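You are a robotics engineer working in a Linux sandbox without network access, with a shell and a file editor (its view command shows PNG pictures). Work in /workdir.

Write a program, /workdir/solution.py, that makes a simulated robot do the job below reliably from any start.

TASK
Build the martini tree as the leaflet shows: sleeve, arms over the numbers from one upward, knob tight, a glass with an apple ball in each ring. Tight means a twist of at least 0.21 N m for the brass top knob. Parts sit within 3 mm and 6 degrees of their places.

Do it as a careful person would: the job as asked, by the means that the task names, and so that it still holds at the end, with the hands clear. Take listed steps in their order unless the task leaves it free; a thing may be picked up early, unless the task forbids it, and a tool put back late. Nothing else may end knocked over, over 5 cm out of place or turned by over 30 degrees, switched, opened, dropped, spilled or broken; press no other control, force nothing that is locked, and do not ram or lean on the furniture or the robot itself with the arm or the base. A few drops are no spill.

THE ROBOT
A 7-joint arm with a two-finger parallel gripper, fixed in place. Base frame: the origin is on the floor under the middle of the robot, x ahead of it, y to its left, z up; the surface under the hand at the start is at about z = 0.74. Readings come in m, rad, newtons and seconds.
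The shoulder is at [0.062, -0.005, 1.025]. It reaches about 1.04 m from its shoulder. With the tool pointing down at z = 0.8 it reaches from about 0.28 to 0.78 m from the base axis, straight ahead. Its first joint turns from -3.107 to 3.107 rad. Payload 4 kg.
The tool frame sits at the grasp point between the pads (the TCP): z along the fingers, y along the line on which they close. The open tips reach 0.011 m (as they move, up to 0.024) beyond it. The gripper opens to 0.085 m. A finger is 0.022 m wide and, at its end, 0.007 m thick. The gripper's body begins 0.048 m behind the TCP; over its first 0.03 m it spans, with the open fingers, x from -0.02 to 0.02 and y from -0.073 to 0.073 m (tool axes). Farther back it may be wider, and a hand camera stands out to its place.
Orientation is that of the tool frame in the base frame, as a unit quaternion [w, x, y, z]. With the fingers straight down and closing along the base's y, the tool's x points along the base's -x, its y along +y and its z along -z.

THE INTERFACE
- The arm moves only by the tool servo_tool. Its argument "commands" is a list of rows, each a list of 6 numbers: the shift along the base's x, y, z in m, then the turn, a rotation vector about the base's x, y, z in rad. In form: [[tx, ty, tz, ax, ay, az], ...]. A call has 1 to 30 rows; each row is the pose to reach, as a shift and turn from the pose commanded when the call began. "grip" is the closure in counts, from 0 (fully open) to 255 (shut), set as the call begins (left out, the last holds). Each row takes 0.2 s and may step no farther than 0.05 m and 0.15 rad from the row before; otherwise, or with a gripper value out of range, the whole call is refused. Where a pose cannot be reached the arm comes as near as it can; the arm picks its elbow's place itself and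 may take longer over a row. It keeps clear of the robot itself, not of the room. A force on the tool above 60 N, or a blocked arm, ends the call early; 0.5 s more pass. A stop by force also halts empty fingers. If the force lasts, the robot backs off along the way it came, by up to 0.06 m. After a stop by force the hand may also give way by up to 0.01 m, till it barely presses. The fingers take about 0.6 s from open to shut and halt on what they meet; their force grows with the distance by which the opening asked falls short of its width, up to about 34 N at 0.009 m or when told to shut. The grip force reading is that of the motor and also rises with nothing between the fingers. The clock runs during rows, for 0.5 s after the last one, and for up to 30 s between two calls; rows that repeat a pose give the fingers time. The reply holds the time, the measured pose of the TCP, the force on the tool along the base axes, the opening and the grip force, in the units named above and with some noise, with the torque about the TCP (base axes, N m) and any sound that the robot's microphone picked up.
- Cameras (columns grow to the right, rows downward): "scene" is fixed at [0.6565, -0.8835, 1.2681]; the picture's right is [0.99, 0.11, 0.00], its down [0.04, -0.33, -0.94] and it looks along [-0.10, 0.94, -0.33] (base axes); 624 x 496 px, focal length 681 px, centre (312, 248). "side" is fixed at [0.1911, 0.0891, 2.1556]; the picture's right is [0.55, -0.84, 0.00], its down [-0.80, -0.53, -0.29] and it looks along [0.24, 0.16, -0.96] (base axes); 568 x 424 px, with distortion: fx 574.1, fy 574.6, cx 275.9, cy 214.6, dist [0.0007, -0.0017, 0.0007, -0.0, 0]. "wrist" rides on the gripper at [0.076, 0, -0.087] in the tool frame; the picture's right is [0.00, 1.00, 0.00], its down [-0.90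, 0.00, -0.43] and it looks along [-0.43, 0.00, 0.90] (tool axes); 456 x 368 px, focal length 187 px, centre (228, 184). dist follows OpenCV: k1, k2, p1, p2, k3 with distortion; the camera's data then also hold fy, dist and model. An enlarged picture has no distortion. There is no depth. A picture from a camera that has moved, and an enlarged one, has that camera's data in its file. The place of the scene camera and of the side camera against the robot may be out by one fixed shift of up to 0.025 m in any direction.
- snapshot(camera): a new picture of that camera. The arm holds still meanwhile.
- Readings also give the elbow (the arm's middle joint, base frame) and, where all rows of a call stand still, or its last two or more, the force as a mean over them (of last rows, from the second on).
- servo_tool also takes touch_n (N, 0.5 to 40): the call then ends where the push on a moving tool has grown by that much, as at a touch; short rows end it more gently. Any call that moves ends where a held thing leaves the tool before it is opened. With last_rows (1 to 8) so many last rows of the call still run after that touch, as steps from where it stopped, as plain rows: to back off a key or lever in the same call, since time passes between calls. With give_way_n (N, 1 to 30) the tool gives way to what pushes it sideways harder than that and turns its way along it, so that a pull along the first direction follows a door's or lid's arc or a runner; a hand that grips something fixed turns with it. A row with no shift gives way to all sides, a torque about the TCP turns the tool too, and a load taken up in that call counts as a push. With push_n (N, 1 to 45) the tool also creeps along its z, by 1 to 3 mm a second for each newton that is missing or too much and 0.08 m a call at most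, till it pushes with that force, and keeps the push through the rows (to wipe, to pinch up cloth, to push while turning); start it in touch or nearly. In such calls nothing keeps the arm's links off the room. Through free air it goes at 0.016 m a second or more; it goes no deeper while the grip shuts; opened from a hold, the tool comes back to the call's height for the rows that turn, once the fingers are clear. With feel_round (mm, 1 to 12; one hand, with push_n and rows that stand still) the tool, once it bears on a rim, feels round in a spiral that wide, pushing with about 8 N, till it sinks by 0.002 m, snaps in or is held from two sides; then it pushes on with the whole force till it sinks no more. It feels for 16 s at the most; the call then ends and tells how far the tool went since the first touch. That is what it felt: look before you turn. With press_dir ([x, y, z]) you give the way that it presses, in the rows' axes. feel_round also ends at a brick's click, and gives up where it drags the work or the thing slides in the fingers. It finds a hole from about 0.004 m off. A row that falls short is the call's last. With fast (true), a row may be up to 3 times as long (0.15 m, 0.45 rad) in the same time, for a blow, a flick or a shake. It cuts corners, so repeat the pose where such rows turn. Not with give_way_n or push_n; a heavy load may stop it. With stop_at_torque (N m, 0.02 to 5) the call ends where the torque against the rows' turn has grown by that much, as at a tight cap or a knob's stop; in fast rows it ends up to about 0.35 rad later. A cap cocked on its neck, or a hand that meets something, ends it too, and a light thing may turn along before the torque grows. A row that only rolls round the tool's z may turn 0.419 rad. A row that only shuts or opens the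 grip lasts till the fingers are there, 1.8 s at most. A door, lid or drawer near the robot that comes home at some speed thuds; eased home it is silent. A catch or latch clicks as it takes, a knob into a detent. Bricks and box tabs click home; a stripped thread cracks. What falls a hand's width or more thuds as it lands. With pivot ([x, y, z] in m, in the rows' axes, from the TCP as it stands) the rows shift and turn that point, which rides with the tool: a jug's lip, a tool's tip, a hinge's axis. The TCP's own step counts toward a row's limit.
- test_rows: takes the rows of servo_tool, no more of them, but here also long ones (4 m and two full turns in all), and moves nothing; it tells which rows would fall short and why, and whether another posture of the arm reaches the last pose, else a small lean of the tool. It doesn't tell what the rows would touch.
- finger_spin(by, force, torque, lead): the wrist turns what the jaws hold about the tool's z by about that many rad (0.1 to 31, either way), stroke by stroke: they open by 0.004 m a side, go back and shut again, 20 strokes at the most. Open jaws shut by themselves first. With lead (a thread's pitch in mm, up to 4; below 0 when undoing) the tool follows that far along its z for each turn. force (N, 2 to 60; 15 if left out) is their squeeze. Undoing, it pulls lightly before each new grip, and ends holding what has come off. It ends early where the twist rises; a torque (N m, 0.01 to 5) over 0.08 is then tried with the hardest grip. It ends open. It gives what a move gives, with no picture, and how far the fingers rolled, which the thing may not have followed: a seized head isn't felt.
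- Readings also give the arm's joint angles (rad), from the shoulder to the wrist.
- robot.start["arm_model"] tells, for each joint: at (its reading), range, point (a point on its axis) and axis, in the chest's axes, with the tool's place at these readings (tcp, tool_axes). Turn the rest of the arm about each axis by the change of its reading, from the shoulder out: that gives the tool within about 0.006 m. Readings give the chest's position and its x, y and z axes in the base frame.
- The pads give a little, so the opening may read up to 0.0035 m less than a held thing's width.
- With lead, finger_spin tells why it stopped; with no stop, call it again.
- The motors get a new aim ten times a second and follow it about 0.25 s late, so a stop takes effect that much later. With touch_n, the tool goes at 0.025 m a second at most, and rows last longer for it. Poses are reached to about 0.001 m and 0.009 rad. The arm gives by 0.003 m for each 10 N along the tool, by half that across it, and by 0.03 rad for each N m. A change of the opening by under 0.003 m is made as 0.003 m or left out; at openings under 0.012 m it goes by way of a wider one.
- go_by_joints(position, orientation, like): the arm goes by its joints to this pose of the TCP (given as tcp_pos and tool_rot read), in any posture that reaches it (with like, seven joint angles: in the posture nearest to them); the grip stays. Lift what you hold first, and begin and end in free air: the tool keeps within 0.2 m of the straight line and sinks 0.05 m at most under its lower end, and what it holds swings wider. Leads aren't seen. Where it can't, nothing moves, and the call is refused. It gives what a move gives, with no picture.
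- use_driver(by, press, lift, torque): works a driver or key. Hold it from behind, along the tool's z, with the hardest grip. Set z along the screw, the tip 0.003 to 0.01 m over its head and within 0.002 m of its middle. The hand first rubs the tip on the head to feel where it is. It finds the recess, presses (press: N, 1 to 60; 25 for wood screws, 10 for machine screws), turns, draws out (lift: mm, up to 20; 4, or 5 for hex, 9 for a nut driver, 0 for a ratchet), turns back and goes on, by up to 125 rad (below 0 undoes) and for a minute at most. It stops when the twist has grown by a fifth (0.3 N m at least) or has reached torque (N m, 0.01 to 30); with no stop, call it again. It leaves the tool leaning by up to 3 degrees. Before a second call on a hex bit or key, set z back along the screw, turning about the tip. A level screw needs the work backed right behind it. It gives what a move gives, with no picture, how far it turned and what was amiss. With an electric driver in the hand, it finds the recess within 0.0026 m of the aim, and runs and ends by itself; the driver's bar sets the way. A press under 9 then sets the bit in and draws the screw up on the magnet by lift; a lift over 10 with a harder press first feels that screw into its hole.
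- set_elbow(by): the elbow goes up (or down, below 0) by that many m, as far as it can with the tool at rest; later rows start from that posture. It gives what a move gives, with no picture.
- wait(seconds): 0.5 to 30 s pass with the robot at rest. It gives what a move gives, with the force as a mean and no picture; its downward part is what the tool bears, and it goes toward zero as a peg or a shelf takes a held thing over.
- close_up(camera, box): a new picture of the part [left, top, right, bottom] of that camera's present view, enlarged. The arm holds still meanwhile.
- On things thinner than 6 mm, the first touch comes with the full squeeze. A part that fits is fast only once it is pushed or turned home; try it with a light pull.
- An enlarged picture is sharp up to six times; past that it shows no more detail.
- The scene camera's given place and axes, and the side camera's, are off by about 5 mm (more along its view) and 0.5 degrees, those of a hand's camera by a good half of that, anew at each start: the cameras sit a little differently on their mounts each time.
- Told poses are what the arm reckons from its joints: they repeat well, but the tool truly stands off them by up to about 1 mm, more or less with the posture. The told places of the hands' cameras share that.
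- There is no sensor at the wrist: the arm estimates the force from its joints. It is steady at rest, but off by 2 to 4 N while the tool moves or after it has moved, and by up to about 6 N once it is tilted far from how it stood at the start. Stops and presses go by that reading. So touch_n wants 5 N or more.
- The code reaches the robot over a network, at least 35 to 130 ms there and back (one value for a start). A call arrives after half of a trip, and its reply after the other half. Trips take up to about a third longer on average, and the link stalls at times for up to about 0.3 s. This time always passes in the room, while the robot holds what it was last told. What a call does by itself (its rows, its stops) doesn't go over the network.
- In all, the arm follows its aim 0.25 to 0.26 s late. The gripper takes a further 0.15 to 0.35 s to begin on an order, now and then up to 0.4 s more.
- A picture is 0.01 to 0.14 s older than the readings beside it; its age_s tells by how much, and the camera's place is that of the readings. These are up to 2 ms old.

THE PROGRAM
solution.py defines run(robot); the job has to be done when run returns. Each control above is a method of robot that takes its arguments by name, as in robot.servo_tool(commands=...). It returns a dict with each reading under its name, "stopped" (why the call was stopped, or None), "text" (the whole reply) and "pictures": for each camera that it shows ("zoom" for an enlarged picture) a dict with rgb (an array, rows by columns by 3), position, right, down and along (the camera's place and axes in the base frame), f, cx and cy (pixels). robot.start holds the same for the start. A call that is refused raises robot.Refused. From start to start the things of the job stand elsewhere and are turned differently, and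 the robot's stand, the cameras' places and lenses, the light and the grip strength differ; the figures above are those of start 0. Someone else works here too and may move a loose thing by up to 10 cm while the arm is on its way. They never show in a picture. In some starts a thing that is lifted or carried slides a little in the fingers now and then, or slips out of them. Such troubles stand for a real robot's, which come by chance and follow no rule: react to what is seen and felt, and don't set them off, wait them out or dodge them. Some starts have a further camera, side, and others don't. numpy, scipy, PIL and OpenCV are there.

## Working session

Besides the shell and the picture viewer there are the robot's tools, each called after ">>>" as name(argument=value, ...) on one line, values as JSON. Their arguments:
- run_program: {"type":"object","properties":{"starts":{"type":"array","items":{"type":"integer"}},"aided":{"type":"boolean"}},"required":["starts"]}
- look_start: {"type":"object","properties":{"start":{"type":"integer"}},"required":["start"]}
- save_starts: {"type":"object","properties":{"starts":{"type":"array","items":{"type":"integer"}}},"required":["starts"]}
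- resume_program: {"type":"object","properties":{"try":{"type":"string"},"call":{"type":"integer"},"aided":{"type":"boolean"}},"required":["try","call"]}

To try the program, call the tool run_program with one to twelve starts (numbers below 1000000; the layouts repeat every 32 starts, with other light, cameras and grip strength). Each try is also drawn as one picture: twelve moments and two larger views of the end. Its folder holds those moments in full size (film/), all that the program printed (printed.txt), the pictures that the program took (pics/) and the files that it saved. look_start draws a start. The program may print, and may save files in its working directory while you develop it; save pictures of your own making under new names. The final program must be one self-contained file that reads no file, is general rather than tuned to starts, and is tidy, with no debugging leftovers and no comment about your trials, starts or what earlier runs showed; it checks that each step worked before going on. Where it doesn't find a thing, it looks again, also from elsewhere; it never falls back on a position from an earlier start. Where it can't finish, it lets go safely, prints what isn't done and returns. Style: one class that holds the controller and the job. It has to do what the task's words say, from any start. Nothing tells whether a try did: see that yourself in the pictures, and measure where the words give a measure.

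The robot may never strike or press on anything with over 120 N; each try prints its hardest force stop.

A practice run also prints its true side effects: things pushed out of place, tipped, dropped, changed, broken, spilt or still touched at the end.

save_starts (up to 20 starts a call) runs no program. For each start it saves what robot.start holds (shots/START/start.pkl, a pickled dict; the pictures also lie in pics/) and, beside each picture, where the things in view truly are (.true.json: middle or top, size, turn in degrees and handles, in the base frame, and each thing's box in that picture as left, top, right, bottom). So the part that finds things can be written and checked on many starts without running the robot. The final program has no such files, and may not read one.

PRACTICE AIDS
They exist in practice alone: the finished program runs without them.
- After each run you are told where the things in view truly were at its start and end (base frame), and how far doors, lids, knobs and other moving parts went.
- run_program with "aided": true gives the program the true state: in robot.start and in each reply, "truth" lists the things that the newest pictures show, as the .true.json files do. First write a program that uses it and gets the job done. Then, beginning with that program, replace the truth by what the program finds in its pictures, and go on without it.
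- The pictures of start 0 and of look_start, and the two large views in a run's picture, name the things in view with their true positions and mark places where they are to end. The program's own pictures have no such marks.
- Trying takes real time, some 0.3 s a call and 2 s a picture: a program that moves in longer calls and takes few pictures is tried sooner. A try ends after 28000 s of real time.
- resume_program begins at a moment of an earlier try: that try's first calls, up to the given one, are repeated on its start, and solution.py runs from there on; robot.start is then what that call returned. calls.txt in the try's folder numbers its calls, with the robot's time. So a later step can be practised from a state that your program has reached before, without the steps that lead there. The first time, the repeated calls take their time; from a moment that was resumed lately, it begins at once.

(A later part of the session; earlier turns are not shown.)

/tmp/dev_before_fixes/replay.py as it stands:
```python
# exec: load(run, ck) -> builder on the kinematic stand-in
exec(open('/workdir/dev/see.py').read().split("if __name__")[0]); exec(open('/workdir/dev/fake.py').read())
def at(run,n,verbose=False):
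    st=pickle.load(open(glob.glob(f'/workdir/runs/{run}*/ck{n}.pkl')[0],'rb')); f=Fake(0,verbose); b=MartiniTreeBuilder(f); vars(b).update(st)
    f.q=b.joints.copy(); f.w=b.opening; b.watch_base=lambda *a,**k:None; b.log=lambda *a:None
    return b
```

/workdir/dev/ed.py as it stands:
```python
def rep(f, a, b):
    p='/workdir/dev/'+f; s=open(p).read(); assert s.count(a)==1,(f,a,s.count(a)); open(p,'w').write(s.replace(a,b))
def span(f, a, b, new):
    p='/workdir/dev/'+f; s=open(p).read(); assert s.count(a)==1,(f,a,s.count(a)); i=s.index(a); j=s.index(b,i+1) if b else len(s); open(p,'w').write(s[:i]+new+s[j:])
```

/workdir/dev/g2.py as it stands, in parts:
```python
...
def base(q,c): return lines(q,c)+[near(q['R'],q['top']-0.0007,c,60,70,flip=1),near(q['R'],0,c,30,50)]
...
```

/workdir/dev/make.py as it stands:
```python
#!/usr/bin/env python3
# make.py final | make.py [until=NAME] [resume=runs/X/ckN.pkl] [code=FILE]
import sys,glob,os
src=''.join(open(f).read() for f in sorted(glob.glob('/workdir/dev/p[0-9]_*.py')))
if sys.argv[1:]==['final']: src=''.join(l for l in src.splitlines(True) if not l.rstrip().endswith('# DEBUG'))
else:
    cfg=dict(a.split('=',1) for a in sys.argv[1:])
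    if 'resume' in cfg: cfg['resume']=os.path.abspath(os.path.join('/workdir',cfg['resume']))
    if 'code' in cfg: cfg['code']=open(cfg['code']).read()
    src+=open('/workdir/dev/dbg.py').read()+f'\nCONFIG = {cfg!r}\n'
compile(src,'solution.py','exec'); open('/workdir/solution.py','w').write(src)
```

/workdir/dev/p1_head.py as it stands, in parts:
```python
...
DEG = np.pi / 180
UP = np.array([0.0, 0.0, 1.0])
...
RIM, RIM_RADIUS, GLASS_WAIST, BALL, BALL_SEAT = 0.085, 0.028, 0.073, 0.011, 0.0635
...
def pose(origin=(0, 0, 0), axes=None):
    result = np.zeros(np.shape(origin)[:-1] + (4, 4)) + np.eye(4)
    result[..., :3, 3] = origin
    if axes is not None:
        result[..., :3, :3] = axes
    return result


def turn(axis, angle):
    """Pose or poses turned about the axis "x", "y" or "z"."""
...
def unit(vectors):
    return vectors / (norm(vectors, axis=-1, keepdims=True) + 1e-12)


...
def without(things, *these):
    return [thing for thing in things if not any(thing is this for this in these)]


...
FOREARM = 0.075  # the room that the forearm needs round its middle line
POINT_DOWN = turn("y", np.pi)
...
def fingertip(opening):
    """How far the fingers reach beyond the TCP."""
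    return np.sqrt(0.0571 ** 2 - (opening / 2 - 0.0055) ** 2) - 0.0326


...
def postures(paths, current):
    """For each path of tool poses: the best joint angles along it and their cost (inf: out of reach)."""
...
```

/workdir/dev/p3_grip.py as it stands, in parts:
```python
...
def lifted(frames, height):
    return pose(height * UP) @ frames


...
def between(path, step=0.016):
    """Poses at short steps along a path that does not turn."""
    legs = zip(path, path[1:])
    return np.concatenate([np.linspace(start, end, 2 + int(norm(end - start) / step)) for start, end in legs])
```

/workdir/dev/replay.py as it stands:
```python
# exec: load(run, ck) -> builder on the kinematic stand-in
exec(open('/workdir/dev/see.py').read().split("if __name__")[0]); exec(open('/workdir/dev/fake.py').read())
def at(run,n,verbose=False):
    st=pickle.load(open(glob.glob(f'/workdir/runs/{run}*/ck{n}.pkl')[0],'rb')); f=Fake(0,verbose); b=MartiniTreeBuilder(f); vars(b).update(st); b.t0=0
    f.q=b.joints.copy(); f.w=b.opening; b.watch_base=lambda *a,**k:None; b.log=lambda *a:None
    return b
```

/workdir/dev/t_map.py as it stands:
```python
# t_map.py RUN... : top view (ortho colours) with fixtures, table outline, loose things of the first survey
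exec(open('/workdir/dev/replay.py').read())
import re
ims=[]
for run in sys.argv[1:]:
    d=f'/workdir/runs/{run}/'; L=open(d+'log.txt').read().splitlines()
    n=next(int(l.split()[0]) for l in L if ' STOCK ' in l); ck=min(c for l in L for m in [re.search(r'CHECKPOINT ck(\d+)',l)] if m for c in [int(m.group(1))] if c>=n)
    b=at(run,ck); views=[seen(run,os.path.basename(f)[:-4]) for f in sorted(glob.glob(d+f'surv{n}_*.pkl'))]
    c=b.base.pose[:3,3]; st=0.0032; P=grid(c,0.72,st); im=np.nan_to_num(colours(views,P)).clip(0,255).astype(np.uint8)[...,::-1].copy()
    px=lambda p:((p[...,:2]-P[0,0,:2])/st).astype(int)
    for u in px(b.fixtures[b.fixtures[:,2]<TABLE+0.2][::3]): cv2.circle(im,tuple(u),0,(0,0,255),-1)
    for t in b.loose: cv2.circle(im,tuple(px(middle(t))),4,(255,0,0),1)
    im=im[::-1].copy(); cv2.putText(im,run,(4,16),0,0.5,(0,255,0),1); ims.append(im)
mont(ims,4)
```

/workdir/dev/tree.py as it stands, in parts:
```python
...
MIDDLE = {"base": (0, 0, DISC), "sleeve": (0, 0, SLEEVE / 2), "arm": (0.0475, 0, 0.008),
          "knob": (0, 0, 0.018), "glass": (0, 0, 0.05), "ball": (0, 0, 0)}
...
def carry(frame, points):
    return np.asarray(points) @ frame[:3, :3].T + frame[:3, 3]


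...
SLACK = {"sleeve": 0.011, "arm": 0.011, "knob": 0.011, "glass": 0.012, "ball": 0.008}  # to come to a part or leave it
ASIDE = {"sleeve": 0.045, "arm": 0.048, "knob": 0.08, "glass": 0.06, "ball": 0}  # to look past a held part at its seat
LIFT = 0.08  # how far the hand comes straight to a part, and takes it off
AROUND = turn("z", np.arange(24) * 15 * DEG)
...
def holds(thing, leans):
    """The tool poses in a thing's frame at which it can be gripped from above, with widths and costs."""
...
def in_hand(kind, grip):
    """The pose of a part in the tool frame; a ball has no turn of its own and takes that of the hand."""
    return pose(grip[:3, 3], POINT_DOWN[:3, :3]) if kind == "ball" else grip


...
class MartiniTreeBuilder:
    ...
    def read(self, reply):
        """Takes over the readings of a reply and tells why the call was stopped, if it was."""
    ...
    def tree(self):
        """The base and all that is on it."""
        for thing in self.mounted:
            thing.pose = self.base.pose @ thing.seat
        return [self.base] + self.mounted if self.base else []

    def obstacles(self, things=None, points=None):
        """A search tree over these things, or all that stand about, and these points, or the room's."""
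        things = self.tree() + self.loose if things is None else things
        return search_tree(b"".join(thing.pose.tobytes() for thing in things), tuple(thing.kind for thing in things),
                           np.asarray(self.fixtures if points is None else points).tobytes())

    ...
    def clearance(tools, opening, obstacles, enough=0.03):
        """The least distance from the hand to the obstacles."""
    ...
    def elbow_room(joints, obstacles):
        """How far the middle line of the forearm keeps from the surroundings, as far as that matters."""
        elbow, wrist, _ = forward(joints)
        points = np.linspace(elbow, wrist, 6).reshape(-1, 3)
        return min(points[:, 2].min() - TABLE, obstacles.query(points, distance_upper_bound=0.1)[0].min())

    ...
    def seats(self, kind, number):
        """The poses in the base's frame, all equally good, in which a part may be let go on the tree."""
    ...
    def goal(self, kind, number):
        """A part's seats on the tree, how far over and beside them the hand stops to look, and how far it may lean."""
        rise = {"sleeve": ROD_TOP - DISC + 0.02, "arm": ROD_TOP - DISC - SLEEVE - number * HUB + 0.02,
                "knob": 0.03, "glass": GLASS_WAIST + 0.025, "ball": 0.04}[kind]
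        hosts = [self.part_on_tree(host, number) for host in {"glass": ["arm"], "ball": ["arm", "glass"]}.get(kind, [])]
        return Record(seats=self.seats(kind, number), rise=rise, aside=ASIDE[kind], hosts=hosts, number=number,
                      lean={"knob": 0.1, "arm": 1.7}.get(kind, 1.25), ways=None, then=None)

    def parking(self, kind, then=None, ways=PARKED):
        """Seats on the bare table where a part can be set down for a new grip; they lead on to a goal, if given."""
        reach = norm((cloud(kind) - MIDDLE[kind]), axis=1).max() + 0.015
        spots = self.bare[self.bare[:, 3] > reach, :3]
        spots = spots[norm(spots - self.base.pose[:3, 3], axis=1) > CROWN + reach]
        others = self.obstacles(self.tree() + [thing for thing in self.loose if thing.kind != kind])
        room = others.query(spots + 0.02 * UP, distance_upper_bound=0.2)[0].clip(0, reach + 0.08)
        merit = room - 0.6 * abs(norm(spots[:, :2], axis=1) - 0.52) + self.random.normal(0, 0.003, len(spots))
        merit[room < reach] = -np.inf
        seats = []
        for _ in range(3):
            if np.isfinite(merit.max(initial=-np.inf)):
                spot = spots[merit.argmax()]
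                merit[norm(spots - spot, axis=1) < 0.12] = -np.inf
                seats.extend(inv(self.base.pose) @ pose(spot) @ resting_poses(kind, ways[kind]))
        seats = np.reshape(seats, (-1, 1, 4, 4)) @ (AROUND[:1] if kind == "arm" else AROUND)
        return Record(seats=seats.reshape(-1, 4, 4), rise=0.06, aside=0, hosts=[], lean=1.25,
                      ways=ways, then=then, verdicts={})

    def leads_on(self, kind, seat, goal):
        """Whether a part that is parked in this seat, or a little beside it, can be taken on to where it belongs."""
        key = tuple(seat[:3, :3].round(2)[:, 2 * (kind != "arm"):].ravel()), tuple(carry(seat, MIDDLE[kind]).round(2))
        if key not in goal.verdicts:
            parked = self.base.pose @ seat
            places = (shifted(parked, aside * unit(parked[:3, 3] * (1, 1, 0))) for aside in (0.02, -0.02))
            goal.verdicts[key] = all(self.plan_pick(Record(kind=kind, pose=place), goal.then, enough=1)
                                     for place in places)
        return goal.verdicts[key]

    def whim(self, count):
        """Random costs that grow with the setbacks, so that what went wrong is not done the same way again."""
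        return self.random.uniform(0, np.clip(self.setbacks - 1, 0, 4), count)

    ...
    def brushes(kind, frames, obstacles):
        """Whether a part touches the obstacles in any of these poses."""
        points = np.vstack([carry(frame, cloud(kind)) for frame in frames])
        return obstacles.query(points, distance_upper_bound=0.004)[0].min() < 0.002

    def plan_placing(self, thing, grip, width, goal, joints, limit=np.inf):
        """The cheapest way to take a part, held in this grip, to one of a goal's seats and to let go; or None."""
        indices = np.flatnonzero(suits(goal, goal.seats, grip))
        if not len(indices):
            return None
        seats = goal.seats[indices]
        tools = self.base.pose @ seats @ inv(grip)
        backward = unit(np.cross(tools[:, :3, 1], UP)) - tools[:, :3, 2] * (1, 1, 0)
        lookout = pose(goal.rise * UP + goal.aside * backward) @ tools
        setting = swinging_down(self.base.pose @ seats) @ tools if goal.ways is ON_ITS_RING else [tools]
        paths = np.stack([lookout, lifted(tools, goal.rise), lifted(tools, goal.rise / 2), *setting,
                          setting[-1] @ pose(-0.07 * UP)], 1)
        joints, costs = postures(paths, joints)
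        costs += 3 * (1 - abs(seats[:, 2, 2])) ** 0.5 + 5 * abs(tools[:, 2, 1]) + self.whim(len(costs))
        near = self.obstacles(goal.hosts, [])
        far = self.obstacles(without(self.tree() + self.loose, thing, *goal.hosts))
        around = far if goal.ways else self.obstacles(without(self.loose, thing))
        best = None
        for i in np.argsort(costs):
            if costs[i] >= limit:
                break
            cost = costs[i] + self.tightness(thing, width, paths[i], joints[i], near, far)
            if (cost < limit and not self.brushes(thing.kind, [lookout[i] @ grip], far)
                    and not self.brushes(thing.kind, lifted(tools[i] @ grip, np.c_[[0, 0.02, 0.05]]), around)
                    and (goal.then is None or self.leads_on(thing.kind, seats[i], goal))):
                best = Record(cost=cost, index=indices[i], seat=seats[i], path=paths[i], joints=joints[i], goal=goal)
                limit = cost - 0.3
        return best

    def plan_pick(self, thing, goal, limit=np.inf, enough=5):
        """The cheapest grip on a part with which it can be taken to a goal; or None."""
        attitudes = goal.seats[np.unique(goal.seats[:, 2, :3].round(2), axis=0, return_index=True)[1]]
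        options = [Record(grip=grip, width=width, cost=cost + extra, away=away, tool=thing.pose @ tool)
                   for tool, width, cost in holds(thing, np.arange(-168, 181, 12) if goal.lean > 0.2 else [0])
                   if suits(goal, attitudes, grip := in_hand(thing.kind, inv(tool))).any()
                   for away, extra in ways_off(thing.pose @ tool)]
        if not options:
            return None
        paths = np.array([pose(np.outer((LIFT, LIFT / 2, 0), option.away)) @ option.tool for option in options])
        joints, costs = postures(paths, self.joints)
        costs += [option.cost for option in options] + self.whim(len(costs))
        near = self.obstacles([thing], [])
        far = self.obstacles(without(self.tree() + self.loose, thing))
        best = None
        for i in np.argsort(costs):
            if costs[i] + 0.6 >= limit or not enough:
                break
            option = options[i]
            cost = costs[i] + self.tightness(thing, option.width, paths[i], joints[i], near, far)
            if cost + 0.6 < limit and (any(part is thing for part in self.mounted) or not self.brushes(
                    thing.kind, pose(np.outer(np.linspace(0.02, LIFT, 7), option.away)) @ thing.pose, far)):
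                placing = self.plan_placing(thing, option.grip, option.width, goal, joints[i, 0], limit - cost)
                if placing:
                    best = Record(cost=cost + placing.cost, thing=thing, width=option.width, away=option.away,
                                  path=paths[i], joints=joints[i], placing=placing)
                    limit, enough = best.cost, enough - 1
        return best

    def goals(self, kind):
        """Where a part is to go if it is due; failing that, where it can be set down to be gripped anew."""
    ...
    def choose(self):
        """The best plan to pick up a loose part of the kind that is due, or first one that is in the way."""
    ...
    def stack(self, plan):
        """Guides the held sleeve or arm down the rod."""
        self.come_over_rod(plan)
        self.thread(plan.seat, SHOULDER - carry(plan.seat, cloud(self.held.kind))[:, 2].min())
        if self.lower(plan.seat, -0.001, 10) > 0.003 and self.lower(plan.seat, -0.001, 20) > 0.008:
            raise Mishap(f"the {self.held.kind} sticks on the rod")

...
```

```bash
cd /workdir; export OMP_NUM_THREADS=1; python dev/t_map.py 041_start88; python -c "
import cv2
a=cv2.imread('/workdir/dev/t.png'); a=a[:, :460]; cv2.imwrite('/workdir/dev/t2.png',cv2.resize(a,None,fx=2.2,fy=2.2))"; sed -n 200,449p dev/p2_see.py
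```

```text
def colours(views, points):
    """The median colour of points over the views that show them; nan where none does."""
    flat = points.reshape(-1, 3)
    layers, counts = np.full((len(views),) + flat.shape, np.nan, np.float32), np.zeros(len(flat), int)
    for layer, view in zip(layers, views):
        seen = in_sight(view, flat, margin=0.003)
        layer[seen] = sample(view.image, project(view, points)).reshape(-1, 3)[seen]
        counts += seen
    layers.sort(0)
    return layers[[(counts - 1) // 2, counts // 2], np.arange(len(flat))].mean(0).reshape(points.shape)


def dark_disc(view):
    """The pose of the base, but for fifths of a turn, from a disc darker than all around it."""
    points = grid(view.camera[:3, 3], 0.7, 0.004, TABLE + DISC)
    light = np.log(colours([view], points).mean(2) + 10)
    contrasts = []
    for x, y, _ in heading(np.arange(24) * 15 * DEG):
        inner, outer = (np.roll(light, (-round(y * cells), -round(x * cells)), (0, 1)) for cells in (17, 22))
        contrasts.append(np.nan_to_num(outer - inner, nan=-0.3).clip(-0.3, 0.5))
    contrast = cv2.GaussianBlur(np.mean(contrasts, 0), (0, 0), 1) * (norm(points[..., :2], axis=2) > 0.25)
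    if contrast.max() < 0.33:
        raise Mishap("saw no dark disc")
    return turned_to_marks(pose(points.reshape(-1, 3)[contrast.argmax()] - DISC * UP), [view], 0)


def turned_to_marks(base, views, least=0.12):
    """The pose of the base, turned so that its five marks lie on the light lines, if the views show those clearly."""
    angles = np.arange(-144, 1296) * DEG / 4
    points = carry(base, np.linspace(0.022, 0.039, 12)[:, None, None] * heading(angles) + DISC * UP)
    light = np.log([colours([view], points).mean(2) + 10 for view in views])
    ridges = np.nan_to_num(light - np.maximum(np.roll(light, 24, 2), np.roll(light, -24, 2))).clip(0, 0.6)
    ridges = gaussian_filter1d(ridges.sum(0).reshape(-1, 288).mean(0), 3, mode="wrap")
    return base @ turn("z", angles[ridges.argmax()] * (ridges.max() > least))


def calibrate(base, views):
    """The pose of the base and the error of the camera's told place that suit the views best, and the score."""
    def seen_from(view, unknowns):
        camera = view.told @ shifted(error, unknowns[6:9], unknowns[9:])
        return view.camera @ inv(camera) @ shifted(base, unknowns[:3], unknowns[3:6])

    error = np.eye(4)
    spread = np.array([0.01, 0.01, 0.0006, 0.0003, 0.0003, 0.1] + [0.004] * 3 + [0.006] * 3)
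    for reaches in ((0.012, 0.008, 0.006, 0.004, 0.003, 0.002), (0.003, 0.002, 0.001, 0.0005)):
        sights = [(view, visible_outline(view, "base", base), partial(seen_from, view), 0.0005) for view in views]
        found, score = adjust(sights, spread, reaches)
        base, error = shifted(base, found[:3], found[3:6]), shifted(error, found[6:9], found[9:])
        for view in views:
            view.camera = view.told @ error
    return base, error, score


def finger_offset(views):
    """Where the views show the fingers, as a shift from the told tool frame."""
    fits = []
    for start in 0.0015 * np.array(list(product((-1, 0, 1), (-1, 0, 1), (0,)))):
        sights = [(view, pad_edges(view.opening), lambda shift, view=view: view.tool @ pose(start + shift), 0)
                  for view in views]
        shift, score = adjust(sights, np.full(3, 0.002), (0.002, 0.0015, 0.001, 0.001, 0.0005, 0.0005))
        fits.append((score, start + shift))
    return max(fits, key=lambda found: found[0])[1]


def read_numbers(base, views):
    """The angles in the base's frame at which the numbers one to five stand, and how sure that is."""
    def standard(patch):
        patch = cv2.GaussianBlur(np.nan_to_num(patch, nan=np.nanmedian(patch)), (0, 0), 1.5)
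        return unit((patch - patch.mean()).ravel())

    bitmaps = np.float32([[[mark == "#" for mark in row] for row in digit.split()] for digit in DIGITS])
    digits = [standard(np.pad(cv2.resize(bitmap, (30, 44)), ((4, 4), (7, 7)))) for bitmap in bitmaps]
    square = np.dstack(np.broadcast_arrays(-np.arange(-25.5, 26)[:, None], -np.arange(-21.5, 22), 0)) * 0.0005
    angles, readings = 72 * DEG * np.arange(5), []
    for upward in 36 * DEG * np.arange(10):
        squares = np.vstack([carry(base @ pose(0.056 * heading(angle) + DISC * UP) @ turn("z", upward), square)
                             for angle in angles])
        patches = [standard(patch) for patch in np.split(colours(views, squares).mean(2), 5)]
        likeness = np.array(digits) @ np.array(patches).T
        numbers, places = linear_sum_assignment(likeness, maximize=True)
        readings.append((likeness[numbers, places].mean(), angles[places]))
    return max(readings, key=lambda reading: reading[0])[::-1]


def chroma(colour, grey):
    """How much redder than green and how much yellower than blue a colour is, compared with a grey."""
    red, green, blue = np.moveaxis(np.log((colour + 4) / (grey + 4)), -1, 0)
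    return red - green, green - blue


def table_grey(views, base):
    """The colour of the table round the base."""
    around = colours(views, carry(base, np.linspace(0.08, 0.095, 4)[:, None, None] * heading(np.arange(90) * 4 * DEG)))
    return np.nanmedian(around.reshape(-1, 3), axis=0)


def find_boards(views, base):
    """The two wooden boards next to the base."""
    points = grid(base[:3, 3], 0.6, 0.003, TABLE + BOARD)
    redder, yellower = chroma(colours(views, points), table_grey(views, base))
    wood = cv2.morphologyEx(((redder > -0.05) & (yellower > 0.22)).astype(np.uint8), cv2.MORPH_CLOSE, np.ones((3, 3)))
    cv2.drawContours(wood, cv2.findContours(wood, cv2.RETR_EXTERNAL, cv2.CHAIN_APPROX_SIMPLE)[0], -1, 1, cv2.FILLED)
    wood = cv2.morphologyEx(wood, cv2.MORPH_OPEN, cv2.getStructuringElement(cv2.MORPH_ELLIPSE, (27, 27)))
    boards = []
    for contour in cv2.findContours(wood, cv2.RETR_EXTERNAL, cv2.CHAIN_APPROX_NONE)[0]:
        border = points[contour[:, 0, 1], contour[:, 0, 0]]
        centre, size, angle = cv2.minAreaRect(border[:, :2].astype(np.float32))
        if 0.1 < min(size) < 0.3 and 0.2 < max(size) < 0.5:
            frame = pose([*centre, TABLE]) @ turn("z", angle * DEG)
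            border = carry(inv(frame), border)[:, :2]
            nearest = np.c_[size / np.float64(-2) - border, border - size / np.float64(2)].argmax(1)
            low, high = np.reshape([np.median(border[nearest == side, side % 2]) for side in range(4)], (2, 2))
            boards.append(Record(pose=frame @ pose([*(low + high) / 2, 0]), half=(high - low) / 2 + 0.002))
    return sorted(boards, key=lambda board: norm(board.pose[:3, 3] - base[:3, 3]))[:2]


def find_table(views, base, boards):
    """The outline of as much of the table as the views show."""
    points = grid(base[:3, 3], 0.9, 0.008)
    plain = abs(sum(chroma(colours(views, points), table_grey(views, base)))) < 0.08
    plain |= norm(points - base[:3, 3], axis=2) < 0.12
    for board in boards:
        plain |= (abs(carry(inv(board.pose), points)[..., :2]) < board.half + 0.03).all(2)
    _, parts = cv2.connectedComponents(cv2.morphologyEx(plain.astype(np.uint8), cv2.MORPH_OPEN, np.ones((5, 5))))
    return cv2.convexHull(points[parts == parts[len(parts) // 2, len(parts) // 2], :2].astype(np.float32))[:, 0]


def within(border, points, margin=0.0):
    """Whether points lie over the convex hull of a border, farther inside than the margin."""
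    sides = ConvexHull(border[:, :2]).equations
    return (points[:, :2] @ sides[:, :2].T + sides[:, 2]).max(1) < -margin


def fence(table):
    """Points that wall in the space over the table and between it and the robot."""
    posts = np.vstack([table, 0.3 * heading(np.arange(12) * 30 * DEG)[:, :2]])
    posts = posts[ConvexHull(posts).vertices]
    posts = np.vstack([np.linspace(a, b, int(norm(a - b) / 0.025) + 2) for a, b in zip(posts, np.roll(posts, 1, 0))])
    posts = posts[norm(posts, axis=1) > 0.33]
    return np.vstack([np.c_[posts, np.full(len(posts), height)] for height in np.arange(TABLE, 1.6, 0.03)])


def busy(views, points):
    """Whether most of the views that show a point, and two at least, show some edge near it."""
    edged, shown = np.zeros((2, len(points)))
    for view in views:
        density = cv2.blur((norm(view.edges, axis=2) > 2 * view.noise).astype(np.float32), (41, 41))
        seen = in_sight(view, points, margin=0.003)
        columns, rows = project(view, points[seen]).astype(int).T
        edged[seen] += density[rows, columns] > 0.02
        shown += seen
    return (shown > 1) & (edged > 0.6 * shown)


def bare_table(views, base, table, grey):
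    """Points on the table, each with its distance from the nearest place that is not bare."""
    points = grid(base[:3, 3], 0.7, 0.01)
    flat = points.reshape(-1, 3)
    bare = (abs(chroma(colours(views, points), grey)[0]) < 0.05).ravel() & ~busy(views, flat) & within(table, flat)
    room = 0.01 * cv2.distanceTransform(bare.reshape(points.shape[:2]).astype(np.uint8), cv2.DIST_L2, 5) + 0.01
    return np.c_[flat, room.ravel()][bare]


def has_its_colour(thing, views, grey):
    """Tells a knob and a ball from other round things of their size."""
    colour = np.nanmedian(colours(views, middle(thing) + 0.4 * cloud("ball")), axis=0)
    redder, yellower = chroma(colour, grey)
    return {"knob": redder > 0 and yellower > 0.38, "ball": redder < 0.085}.get(thing.kind, True)


def search(kind, tries, views, spots, known, ways, thorough=False):
    """Fits of a part at its likeliest spots, apart from the known things; the best first.

    At each spot it tries the likeliest way to lie; a thorough search tries the other ways as well.
    """
    rests = resting_poses(kind, ways)
    axes = rests[:, :3, [0 if kind == "arm" else 2, 2]]
    scores, found = scan(kind, rests, spots, views), []
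    for _ in range(tries):
        if scores.max(initial=0) < 0.15:
            break
        spot, rest = np.unravel_index(scores.argmax(), scores.shape)
        alike = norm(axes - axes[rest], axis=1).max(1) < (0.5 if thorough else np.inf)
        scores[np.ix_(norm(spots - spots[spot], axis=1) < (0.03 if thorough else 0.012), alike)] = 0
        thing = Record(kind=kind, pose=pose(spots[spot]) @ rests[rest])
        if not any(overlap(thing, other) for other in known):
            for reaches in ((0.005, 0.004, 0.003, 0.002), (0.002, 0.001)):
                fitted = fit(kind, thing.pose, views, [([0.003] * 3 + [0.15] * 3, reaches)], known)
                thing.pose, thing.score = fitted.pose, fitted.score
            found.append(thing)
    return sorted(found, key=lambda thing: -thing.score)


def features_of(view):
    """The place of a view's camera, the rays to its features and their looks; searched in strips, to save memory."""
    light, pixels, looks = cv2.cvtColor(view.image, cv2.COLOR_RGB2GRAY), [], []
    for left in range(0, light.shape[1], 456):
        keys, described = cv2.SIFT_create(1100).detectAndCompute(light[:, left:left + 480], None)
        pixels += [(key.pt[0] + left, key.pt[1]) for key in keys]
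        looks += list(described) if keys else []
    rays = np.c_[(np.reshape(pixels, (-1, 2)) - view.centre) / view.focal, np.ones(len(pixels))]
    return view.camera[:3, 3], unit(rays @ view.camera[:3, :3].T), np.array(looks)


def matched_points(views):
    """Points in space where features of two views match and their rays meet."""
    matcher, found = cv2.BFMatcher(), [np.zeros((0, 3))]
    features = [seen for seen in map(features_of, views) if len(seen[1]) > 2]
    for (eye, rays, looks), (other_eye, other_rays, other_looks) in combinations(features, 2):
        pairs = [(best.queryIdx, best.trainIdx) for best, second in matcher.knnMatch(looks, other_looks, k=2)
                 if best.distance < 0.8 * second.distance]
        if pairs:
            first, second = rays[[pair[0] for pair in pairs]], other_rays[[pair[1] for pair in pairs]]
            across = np.cross(first, second)
            depth = (np.cross(other_eye - eye, second) * across).sum(1) / ((across ** 2).sum(1) + 1e-9)
            good = (abs(unit(across) @ (other_eye - eye)) < 0.002) & (norm(across, axis=1) > 0.15) & (depth > 0.1)
            found.append(eye + depth[good, None] * first[good])
    return np.vstack(found)


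def find_leaflets(views, random):
    """Points that cover the leaning leaflets and close off the room behind them."""
    points = matched_points(views)
    points = points[(points[:, 2] > TABLE + 0.02) & (points[:, 2] < TABLE + 0.4)]
    covers = []
    while len(points) > 25:
        picks = points[random.integers(len(points), size=(1500, 3))]
        normals = unit(np.cross(picks[:, 1] - picks[:, 0], picks[:, 2] - picks[:, 0]))
        near = abs(normals @ points.T - (normals * picks[:, 0]).sum(1)[:, None]) < 0.003
        near &= (cdist(picks.mean(1), points) < 0.35) & (abs(abs(normals[:, 2:]) - 0.5) < 0.35)
        sheet = points[near[near.sum(1).argmax()]]
        points = points[~near[near.sum(1).argmax()]]
        sheet = sheet[cKDTree(sheet).query(sheet, 6)[0][:, -1] < 0.04]
        if len(sheet) < 25:
            break
        centre = sheet.mean(0)
        _, spreads, axes = np.linalg.svd(sheet - centre, full_matrices=False)
        if spreads[1] < 0.025 * np.sqrt(len(sheet)):
            continue
        sideways = unit(np.cross(axes[2], UP))
        upward = np.cross(sideways, axes[2])
        left, right = np.sort((sheet - centre) @ sideways)[[0, -1]]
        top = max(((sheet - centre) @ upward).max() + 0.03, (TABLE + 0.28 - centre[2]) / upward[2])
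        lengths = np.arange((TABLE - centre[2]) / upward[2], top, 0.008)
        widths = np.arange(left - 0.028, right + 0.032, 0.008)
        face = centre + widths[:, None, None] * sideways + lengths[:, None] * upward
        rim = np.vstack([face[0], face[-1], face[:, -1]])[::2]
        covers.append(np.vstack([*face, *np.linspace(rim, rim * (1, 1, 0) + TABLE * UP, 14)]))
    return covers
```

View /workdir/dev/t2.png

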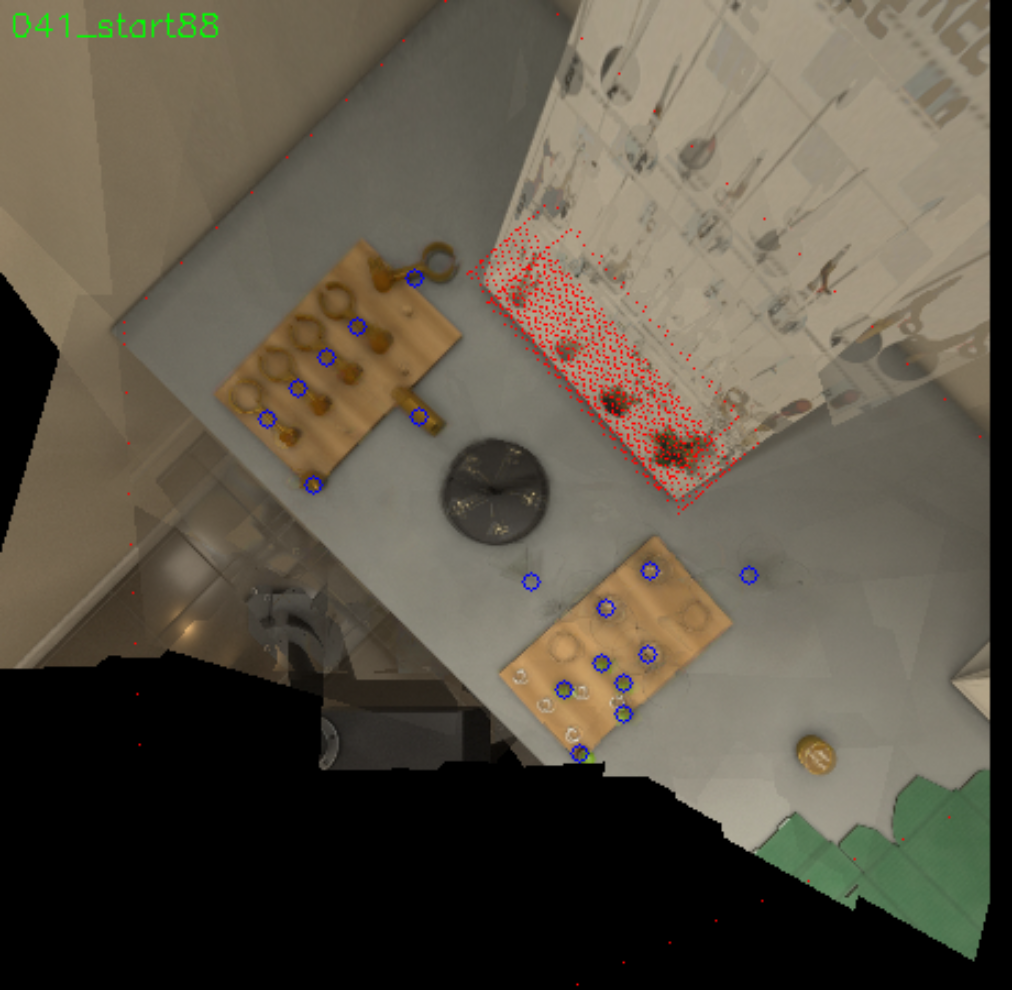

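View /workdir/runs/041_start88/film.png

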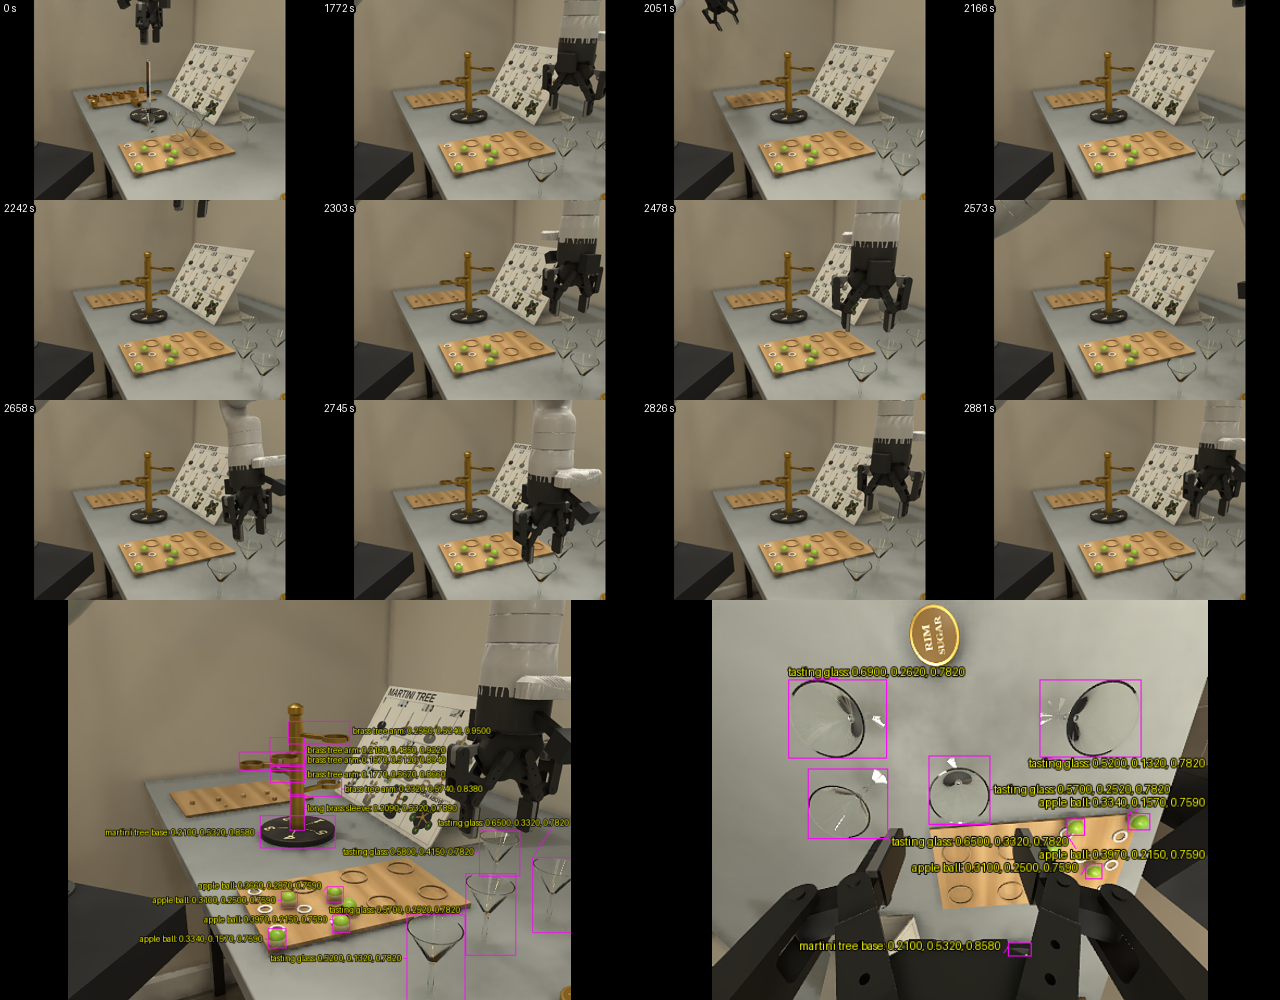

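```bash
cd /workdir; export OMP_NUM_THREADS=1; sed -n 46,80p dev/p3_grip.py; sed -n 330,404p dev/p1_head.py; cat > dev/t_a.py <<'EOF'
exec(open('/workdir/dev/replay.py').read())
import time, collections
b=at('041_start88',473)
goal=b.goal('glass',0)
thing=b.loose[0]
near=b.obstacles(goal.hosts,[]); far=b.obstacles(without(b.tree()+b.loose,thing,*goal.hosts))
tree_only=b.obstacles(without(b.tree()+b.loose,thing,*goal.hosts),[]); fix=b.obstacles([])
for lean in (-60,-48,-36,-24,-12,0,12,24,36,48,60,72):
    width=0.056
    tool=pose(RIM*UP)@turn('y',lean*DEG)@POINT_DOWN@pose((0.008-fingertip(width))*UP)
    grip=inv(tool)
    tools=b.base.pose@goal.seats@inv(grip)
    backward = unit(np.cross(tools[:, :3, 1], UP)) - tools[:, :3, 2] * (1, 1, 0)
    lookout = pose(goal.rise * UP + goal.aside * backward) @ tools
    paths = np.stack([lookout, lifted(tools, goal.rise), lifted(tools, goal.rise / 2), tools, tools @ pose(-0.07 * UP)], 1)
    joints,costs=postures(paths,b.joints)
    out=[]
    for i in range(24):
        if not np.isfinite(costs[i]): r='ik'
        else:
            op=width+0.012; T=between(paths[i])
            r=''
            if b.elbow_room(joints[i],far)<FOREARM: r+='e'
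            if b.clearance(T,op,tree_only,0.02)<0.003: r+='t'
            if b.clearance(T,op,fix,0.02)<0.003: r+='f'
            if b.clearance(T,op,near,0.004)<0.0025: r+='n'
            if b.brushes('glass',[lookout[i]@grip],far): r+='b'
        out.append(r or 'OK')
    print(f'{lean:4d}',' '.join(f'{r:4s}' for r in out))
print([round(np.degrees(np.arctan2(t[1,0],t[0,0]))) for t in b.base.pose@goal.seats@inv(inv(pose(RIM*UP)@POINT_DOWN))])
EOF
python dev/t_a.py
```

```text
def in_hand(kind, grip):
    """The pose of a part in the tool frame; a ball has no turn of its own and takes that of the hand."""
    return pose(grip[:3, 3], POINT_DOWN[:3, :3]) if kind == "ball" else grip


def suits(goal, seats, grip):
    """For each seat, whether a grip has the fingers close on a level line there and lean no more than they may."""
    tools = seats @ inv(grip)
    of_use = goal.ways is not ON_ITS_RING or grip[2, 2] > -0.1  # only an arm that is held from below needs turning over
    return (abs(tools[:, 2, 1]) < 0.25) & (tools[:, 2, 2] < -np.cos(goal.lean)) & of_use


def swinging_down(frames):
    """For arms that stand on their rings: the shifts of the hub, step by step, as it swings down round the tip."""
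    spokes = frames[:, :3, :3] @ (-RING_AT - RING_OUTER, 0, HUB / 2)
    angles = np.linspace(np.arcsin(unit(spokes)[:, 2:]), 14 * DEG, 5)
    return pose(norm(spokes[0]) * (np.cos(angles) * unit(spokes * (1, 1, 0)) + np.sin(angles) * UP) - spokes)


def lifted(frames, height):
    return pose(height * UP) @ frames


def ways_off(tool):
    """Directions in which to come to a part and lift it, with costs: as steep as the fingers allow, or along them."""
    closing, along = tool[:3, 1], tool[:3, 2]
    return [(unit(UP - closing * closing[2]), 0)] + [(-along, 2)] * bool(along[2] > -0.9)


def between(path, step=0.016):
    """Poses at short steps along a path that does not turn."""
    legs = zip(path, path[1:])
    return np.concatenate([np.linspace(start, end, 2 + int(norm(end - start) / step)) for start, end in legs])
    return hidden


def forward(joints):
    """Elbow, wrist centre and tool pose for joint angles."""
    q = np.moveaxis(np.asarray(joints), -1, 0)
    elbow = pose(SHOULDER_AT) @ turn("z", q[0]) @ turn("y", q[1]) @ pose(LINKS[0] * UP)
    wrist = elbow @ turn("z", -q[2]) @ turn("y", q[3]) @ pose(LINKS[1] * UP)
    tool = wrist @ turn("z", -q[4]) @ turn("y", q[5]) @ turn("z", np.pi - q[6]) @ pose(LINKS[2] * UP)
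    return elbow[..., :3, 3], wrist[..., :3, 3], tool


def inverse(tools):
    """Joint angles for tool poses: one set for each swivel of the elbow and each flip of the wrist."""
    tools = np.asarray(tools)[..., None, :, :]
    upper, lower, hand = LINKS
    wrist = tools[..., :3, 3] - hand * tools[..., :3, 2] - SHOULDER_AT
    span, out = np.clip(norm(wrist, axis=-1, keepdims=True), 0.15, upper + lower - 1e-5), unit(wrist)
    up = unit(UP - out * out[..., 2:])
    along = (span ** 2 + upper ** 2 - lower ** 2) / (2 * span)
    bulge = np.cos(SWIVELS)[:, None] * up + np.sin(SWIVELS)[:, None] * np.cross(out, up)
    elbow = along * out + np.sqrt(upper ** 2 - along ** 2) * bulge
    q1, q2 = np.arctan2(elbow[..., 1], elbow[..., 0]), np.arccos(np.clip(elbow[..., 2] / upper, -1, 1))
    axes = turn("z", q1) @ turn("y", q2)
    forearm = np.einsum("...ji,...j->...i", axes[..., :3, :3], unit(span * out - elbow))
    q3, q4 = -np.arctan2(forearm[..., 1], forearm[..., 0]), np.arccos(np.clip(forearm[..., 2], -1, 1))
    rest = np.swapaxes(axes @ turn("z", -q3) @ turn("y", q4), -1, -2) @ tools @ turn("z", np.pi)
    flip = np.repeat([1, -1], len(SWIVELS) // 2)
    q5 = -np.arctan2(flip * rest[..., 1, 2], flip * rest[..., 0, 2])
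    q7 = -np.arctan2(flip * rest[..., 2, 1], -flip * rest[..., 2, 0])
    return np.stack([q1, q2, q3, q4, q5, flip * np.arccos(np.clip(rest[..., 2, 2], -1, 1)), q7], -1)


def mast_distance(joints):
    """How far the middle line of the arm keeps from the robot's own mast and the head on it."""
    elbow, wrist, tool = forward(joints)
    points = np.concatenate([np.linspace(SHOULDER_AT, elbow, 4), np.linspace(elbow, wrist, 4)[1:],
                             np.linspace(wrist, tool[..., :3, 3], 4)[1:]])
    mast = norm(points[..., :2] - (-0.06, 0.18), axis=-1) - 0.03
    head = norm(np.maximum(abs(points - (-0.04, 0.18, 1.515)) - (0.11, 0.10, 0.045), 0), axis=-1)
    return np.minimum(mast, head).min(0)


def postures(paths, current):
    """For each path of tool poses: the best joint angles along it and their cost (inf: out of reach)."""
    if len(paths) > 100:  # in batches, to save memory
        batches = [postures(paths[first:first + 100], current) for first in range(0, len(paths), 100)]
        return map(np.concatenate, zip(*batches))
    q = inverse(paths)
    room = JOINT_LIMITS - abs(q)
    room[..., 1] = np.minimum(room[..., 1], q[..., 1] + 0.05)
    room[..., 2] = 2.0 - abs(q[..., 2])
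    room[..., 3] = np.minimum(room[..., 3], q[..., 3] - 0.1)
    room[..., 5] = np.minimum(room[..., 5], abs(q[..., 5]) - 0.1)
    room = room.min(1)
    cost = 0.6 * abs(SWIVELS) + 3 * np.maximum(0.45 - room, 0).sum(-1) + 0.06 * abs(q[:, 0] - current).sum(-1)
    cost += 0.4 * (q[:, 0, :, 5] < 0) + 0.3 * abs(q[:, 0, :, 2])
    from_mast = mast_distance(q).min(1)
    cost += 30 * np.maximum(0.11 - from_mast, 0)
    cost[(room.min(-1) < 0.12) | (from_mast < 0.065) | (abs(np.diff(q, axis=1)) > 1.2).any((1, 3))] = np.inf
    best, index = cost.argmin(1), np.arange(len(q))
    return q[index, :, best], cost[index, best]


# ---------------------------------------------------------------------------------------- pictures

MARGIN = 100  # blank pixels round the edge planes


def project(view, points):
    """Column and row of points in a view."""
    local = (points - view.camera[:3, 3]) @ view.camera[:3, :3]
    return view.focal * local[..., :2] / np.maximum(local[..., 2:], 1e-3) + view.centre


 -60 t    t    t    tn   tn   tn   tn   ik   ik   ik   ik   ik   ik   ik   ik   ik   ik   ik   ik   tn   tn   tn   t    t   
 -48 t    t    t    t    tn   tn   tn   t    ik   ik   ik   ik   ik   ik   ik   ik   ik   ik   ik   tn   tn   t    t    t   
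 -36 t    t    t    t    t    tn   tn   t    ik   ik   ik   ik   ik   ik   ik   ik   ik   ik   tn   tn   t    t    t    t   
 -24 t    t    t    t    t    t    t    t    t    ik   ik   ik   ik   ik   ik   ik   ik   ik   t    t    t    t    t    t   
 -12 t    t    t    t    t    t    t    t    t    t    t    ik   ik   ik   ik   ik   t    t    t    t    t    t    t    t   
   0 ik   ik   ik   t    t    t    t    t    tb   tb   tb   tb   tb   tb   tb   tb   tb   tb   t    t    t    t    t    t   
  12 ik   ik   ik   ik   ik   ik   t    tb   tb   tb   tb   tb   tb   tb   tb   tb   tb   tb   t    t    t    ik   ik   ik  
  24 ik   ik   ik   ik   ik   ik   ik   tb   tb   tb   tb   tb   tb   tb   tb   tb   tb   tb   t    t    ik   ik   ik   ik  
  36 ik   ik   ik   ik   ik   ik   ik   tnb  tb   tb   tb   tb   tb   tb   tb   tb   tb   tnb  tn   ik   ik   ik   ik   ik  
  48 ik   ik   ik   ik   ik   ik   ik   tnb  tnb  tb   tb   tb   tb   tb   tb   tb   tnb  tnb  tn   ik   ik   ik   ik   ik  
  60 ik   ik   ik   ik   ik   ik   ik   ik   tnb  tnb  t    tb   ik   ik   tb   tnb  tnb  tnb  tn   ik   ik   ik   ik   ik  
  72 ik   ik   ik   ik   ik   ik   ik   ik   ik   tnb  tn   tnb  ik   ik   ik   tnb  tnb  tn   tn   ik   ik   ik   ik   ik  
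[-119, -104, -89, -74, -59, -44, -29, -14, 1, 16, 31, 46, 61, 76, 91, 106, 121, 136, 151, 166, -179, -164, -149, -134]
```

```bash
cd /workdir; export OMP_NUM_THREADS=1; cat > /tmp/e16.py <<'EOF'
exec(open('/workdir/dev/ed.py').read())
rep('p3_grip.py','''ASIDE = {"sleeve": 0.045, "arm": 0.048, "knob": 0.08, "glass": 0.06, "ball": 0}  # to look past a held part at its seat
''','''# How far the hand stands back to look past a held part at its seat; the first is best, the others are for tight places.
ASIDES = {"sleeve": [0.045], "arm": [0.048], "knob": [0.08], "glass": [0.06, 0.03, 0.01], "ball": [0]}
''')
rep('p3_grip.py','''def suits(goal, seats, grip):''','''def likeness_of(kind, frame):
    """A key that is the same for all poses of a part that cannot be told apart."""
    return tuple(frame[:3, 2 * (kind != "arm"):3].round(2).ravel()) + tuple(carry(frame, MIDDLE[kind]).round(3))


def suits(goal, seats, grip):''')
rep('p6_plan.py','''rise=rise, aside=ASIDE[kind], hosts=hosts, number=number,
                      lean={"knob": 0.1, "arm": 1.7}.get(kind, 1.25), ways=None, then=None)''','''rise=rise, asides=ASIDES[kind], hosts=hosts, number=number,
                      lean={"knob": 0.1, "arm": 1.7}.get(kind, 1.25), ways=None, then=None, useless_grips=set())''')
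rep('p6_plan.py','''rise=0.06, aside=0, hosts=[], lean=1.25,
                      ways=ways, then=then, verdicts={})''','''rise=0.06, asides=[0], hosts=[], lean=1.25,
                      ways=ways, then=then, useless_grips=set(), verdicts={})''')
rep('p6_plan.py','''        key = tuple(seat[:3, :3].round(2)[:, 2 * (kind != "arm"):].ravel()), tuple(carry(seat, MIDDLE[kind]).round(2))
''','''        key = likeness_of(kind, seat)
''')
rep('p6_plan.py','''        seats = goal.seats[indices]
        tools = self.base.pose @ seats @ inv(grip)
''','''        indices, asides = np.tile(indices, len(goal.asides)), np.repeat(goal.asides, len(indices))
        seats = goal.seats[indices]
        tools = self.base.pose @ seats @ inv(grip)
''')
rep('p6_plan.py','goal.aside * backward','asides[:, None] * backward')
rep('p6_plan.py','''        costs += 3 * (1 - abs(seats[:, 2, 2])) ** 0.5 + 5 * abs(tools[:, 2, 1]) + self.whim(len(costs))
''','''        costs += 3 * (1 - abs(seats[:, 2, 2])) ** 0.5 + 5 * abs(tools[:, 2, 1]) + 100 * (asides[0] - asides)
        costs += self.whim(len(costs))
''')
rep('p6_plan.py','''                   for tool, width, cost in holds(thing, np.arange(-168, 181, 12) if goal.lean > 0.2 else [0])
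                   if suits(goal, attitudes, grip := in_hand(thing.kind, inv(tool))).any()
''','''                   for tool, width, cost in holds(thing, np.arange(-168, 181, 12) if goal.lean > 0.2 else [0])
                   if likeness_of(thing.kind, grip := in_hand(thing.kind, inv(tool))) not in goal.useless_grips
                   and suits(goal, attitudes, grip).any()
''')
rep('p6_plan.py','''            option = options[i]
            cost = costs[i]''','''            option = options[i]
            if likeness_of(thing.kind, option.grip) in goal.useless_grips:
                continue
            cost = costs[i]''')
rep('p6_plan.py','''                    limit, enough = best.cost, enough - 1
''','''                    limit, enough = best.cost, enough - 1
                elif limit == np.inf:
                    goal.useless_grips.add(likeness_of(thing.kind, option.grip))
''')
EOF
python /tmp/e16.py; python dev/make.py; cat > dev/t_a.py <<'EOF'
exec(open('/workdir/dev/replay.py').read())
import time
b=at('041_start88',473)
t=time.time(); p=b.choose(); g=p.path[-1]
gr=inv(p.path[-1])@p.thing.pose
print(time.time()-t,p.cost,p.placing.goal.ways is None,p.placing.index,np.degrees(np.arctan2(gr[0,2],-gr[2,2])),(p.placing.path[0]-p.placing.path[1])[:3,3]*1000)
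import tree
ASIDES['glass'][:]=[0.06]
t=time.time(); p=b.choose(); print(time.time()-t,p.cost,p.placing.goal.ways is None)
EOF
python dev/t_a.py; dev/lg 041_start91 330 560 200 | grep "MISHAP\|PICK\|CHECK\|STOCK\|knob"
```

```text
58.73453497886658 3.4422203769740256 True 21 -6.995700025063175e-15 [ -7.69 -28.97   0.  ]
26.61376190185547 0.16011713889755924 False
 330 462.3 CHECKPOINT ck330 STEP arm 4 
 330 462.3 PICK arm at [324.5 433.6 755.9] cost 1.8 lean 36 
 347 481.0 CHECKPOINT ck347 STEP arm 4 held arm
 364 509.3 CHECKPOINT ck364 STEP knob 0 
 364 509.3 MISHAP found no knob that can be gripped
 366 512.0 CHECKPOINT ck366 STEP knob 0 
 378 537.9 SEE 61 knob 0.21 NOT THERE d[0. 0. 0.] r[0. 0. 0.] at[579.4 255.4 964.1] tilt 0.0
 441 611.7 STOCK 10 g0.72[674. 34. 798.]<0 g0.72[736. 93. 798.]<0 g0.72[855. -50. 765.]<81 g0.69[797. 27. 799.]<1 g0.67[798. 151. 798.]<1 b0.87[702. -29. 759.]<11 b0.79[640. -63. 758.]<3 b0.79[ 710. -
 504 684.3 STOCK 1 k0.53[415. 229. 761.]<10
 516 712.9 SEE 62 knob 0.73 d[-6.2 0.1 -7.5] r[-95.3 44.6 90.3] at[417. 212.5 754.5] tilt 92.3
 516 712.9 CHECKPOINT ck516 STEP knob 0 
 516 712.9 PICK knob at [409.3 228.7 753.7] cost 1.3 lean 48 to park
 524 723.4 SEE 63 knob 0.86 d[ 0.5 -0.4 0.5] r[ 0.1 0. -0.1] at[417.5 212.1 754.9] tilt 92.2
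 527 727.1 SEE 64 knob 0.86 d[ 0.1 -0.1 0.3] r[ 0.2 0.1 -0. ] at[417.5 212. 755.2] tilt 92.0
 531 732.8 SEE 65 knob(held) 0.80 d[1.4 0.7 0. ] r[0.5 0.2 0.6] at[418.9 213.4 835. ] tilt 91.6
 531 732.8 CHECKPOINT ck531 STEP knob 0 held knob
 536 741.4 SEE 66 knob(held) 0.80 d[ 1.1 -0.5 -0.1] r[0.5 0.5 0. ] at[169.9 484.7 800.1] tilt 0.8
 540 748.3 SEE 67 knob 0.86 d[-0. -0. -0.6] r[ 0.3 0.6 -0.7] at[169.3 485.4 738.7] tilt 0.6
 540 748.3 CHECKPOINT ck540 STEP knob 0 
 540 748.3 PICK knob at [169.4 485.3 756.7] cost 0.7 lean -0 
 548 754.6 SEE 68 knob 0.83 d[-0.2 0.3 -0.3] r[-0. -0.3 -0. ] at[169.1 485.7 738.4] tilt 0.4
 551 758.3 SEE 69 knob 0.83 d[0. 0.1 0.6] r[-0.1 -0. 0. ] at[169.2 485.8 739. ] tilt 0.2
 555 764.0 SEE 70 knob(held) 0.79 d[-0. 0.3 0.3] r[-0.1 -0.1 -0. ] at[169.5 485.6 819.3] tilt 0.1
 555 764.0 CHECKPOINT ck555 STEP knob 0 held knob
 560 770.8 SEE 71 knob(held) 0.79 d[1.2 2.3 0.4] r[-0.3 0.1 0.1] at[ 624.2 190.8 1006.8] tilt 0.2
```

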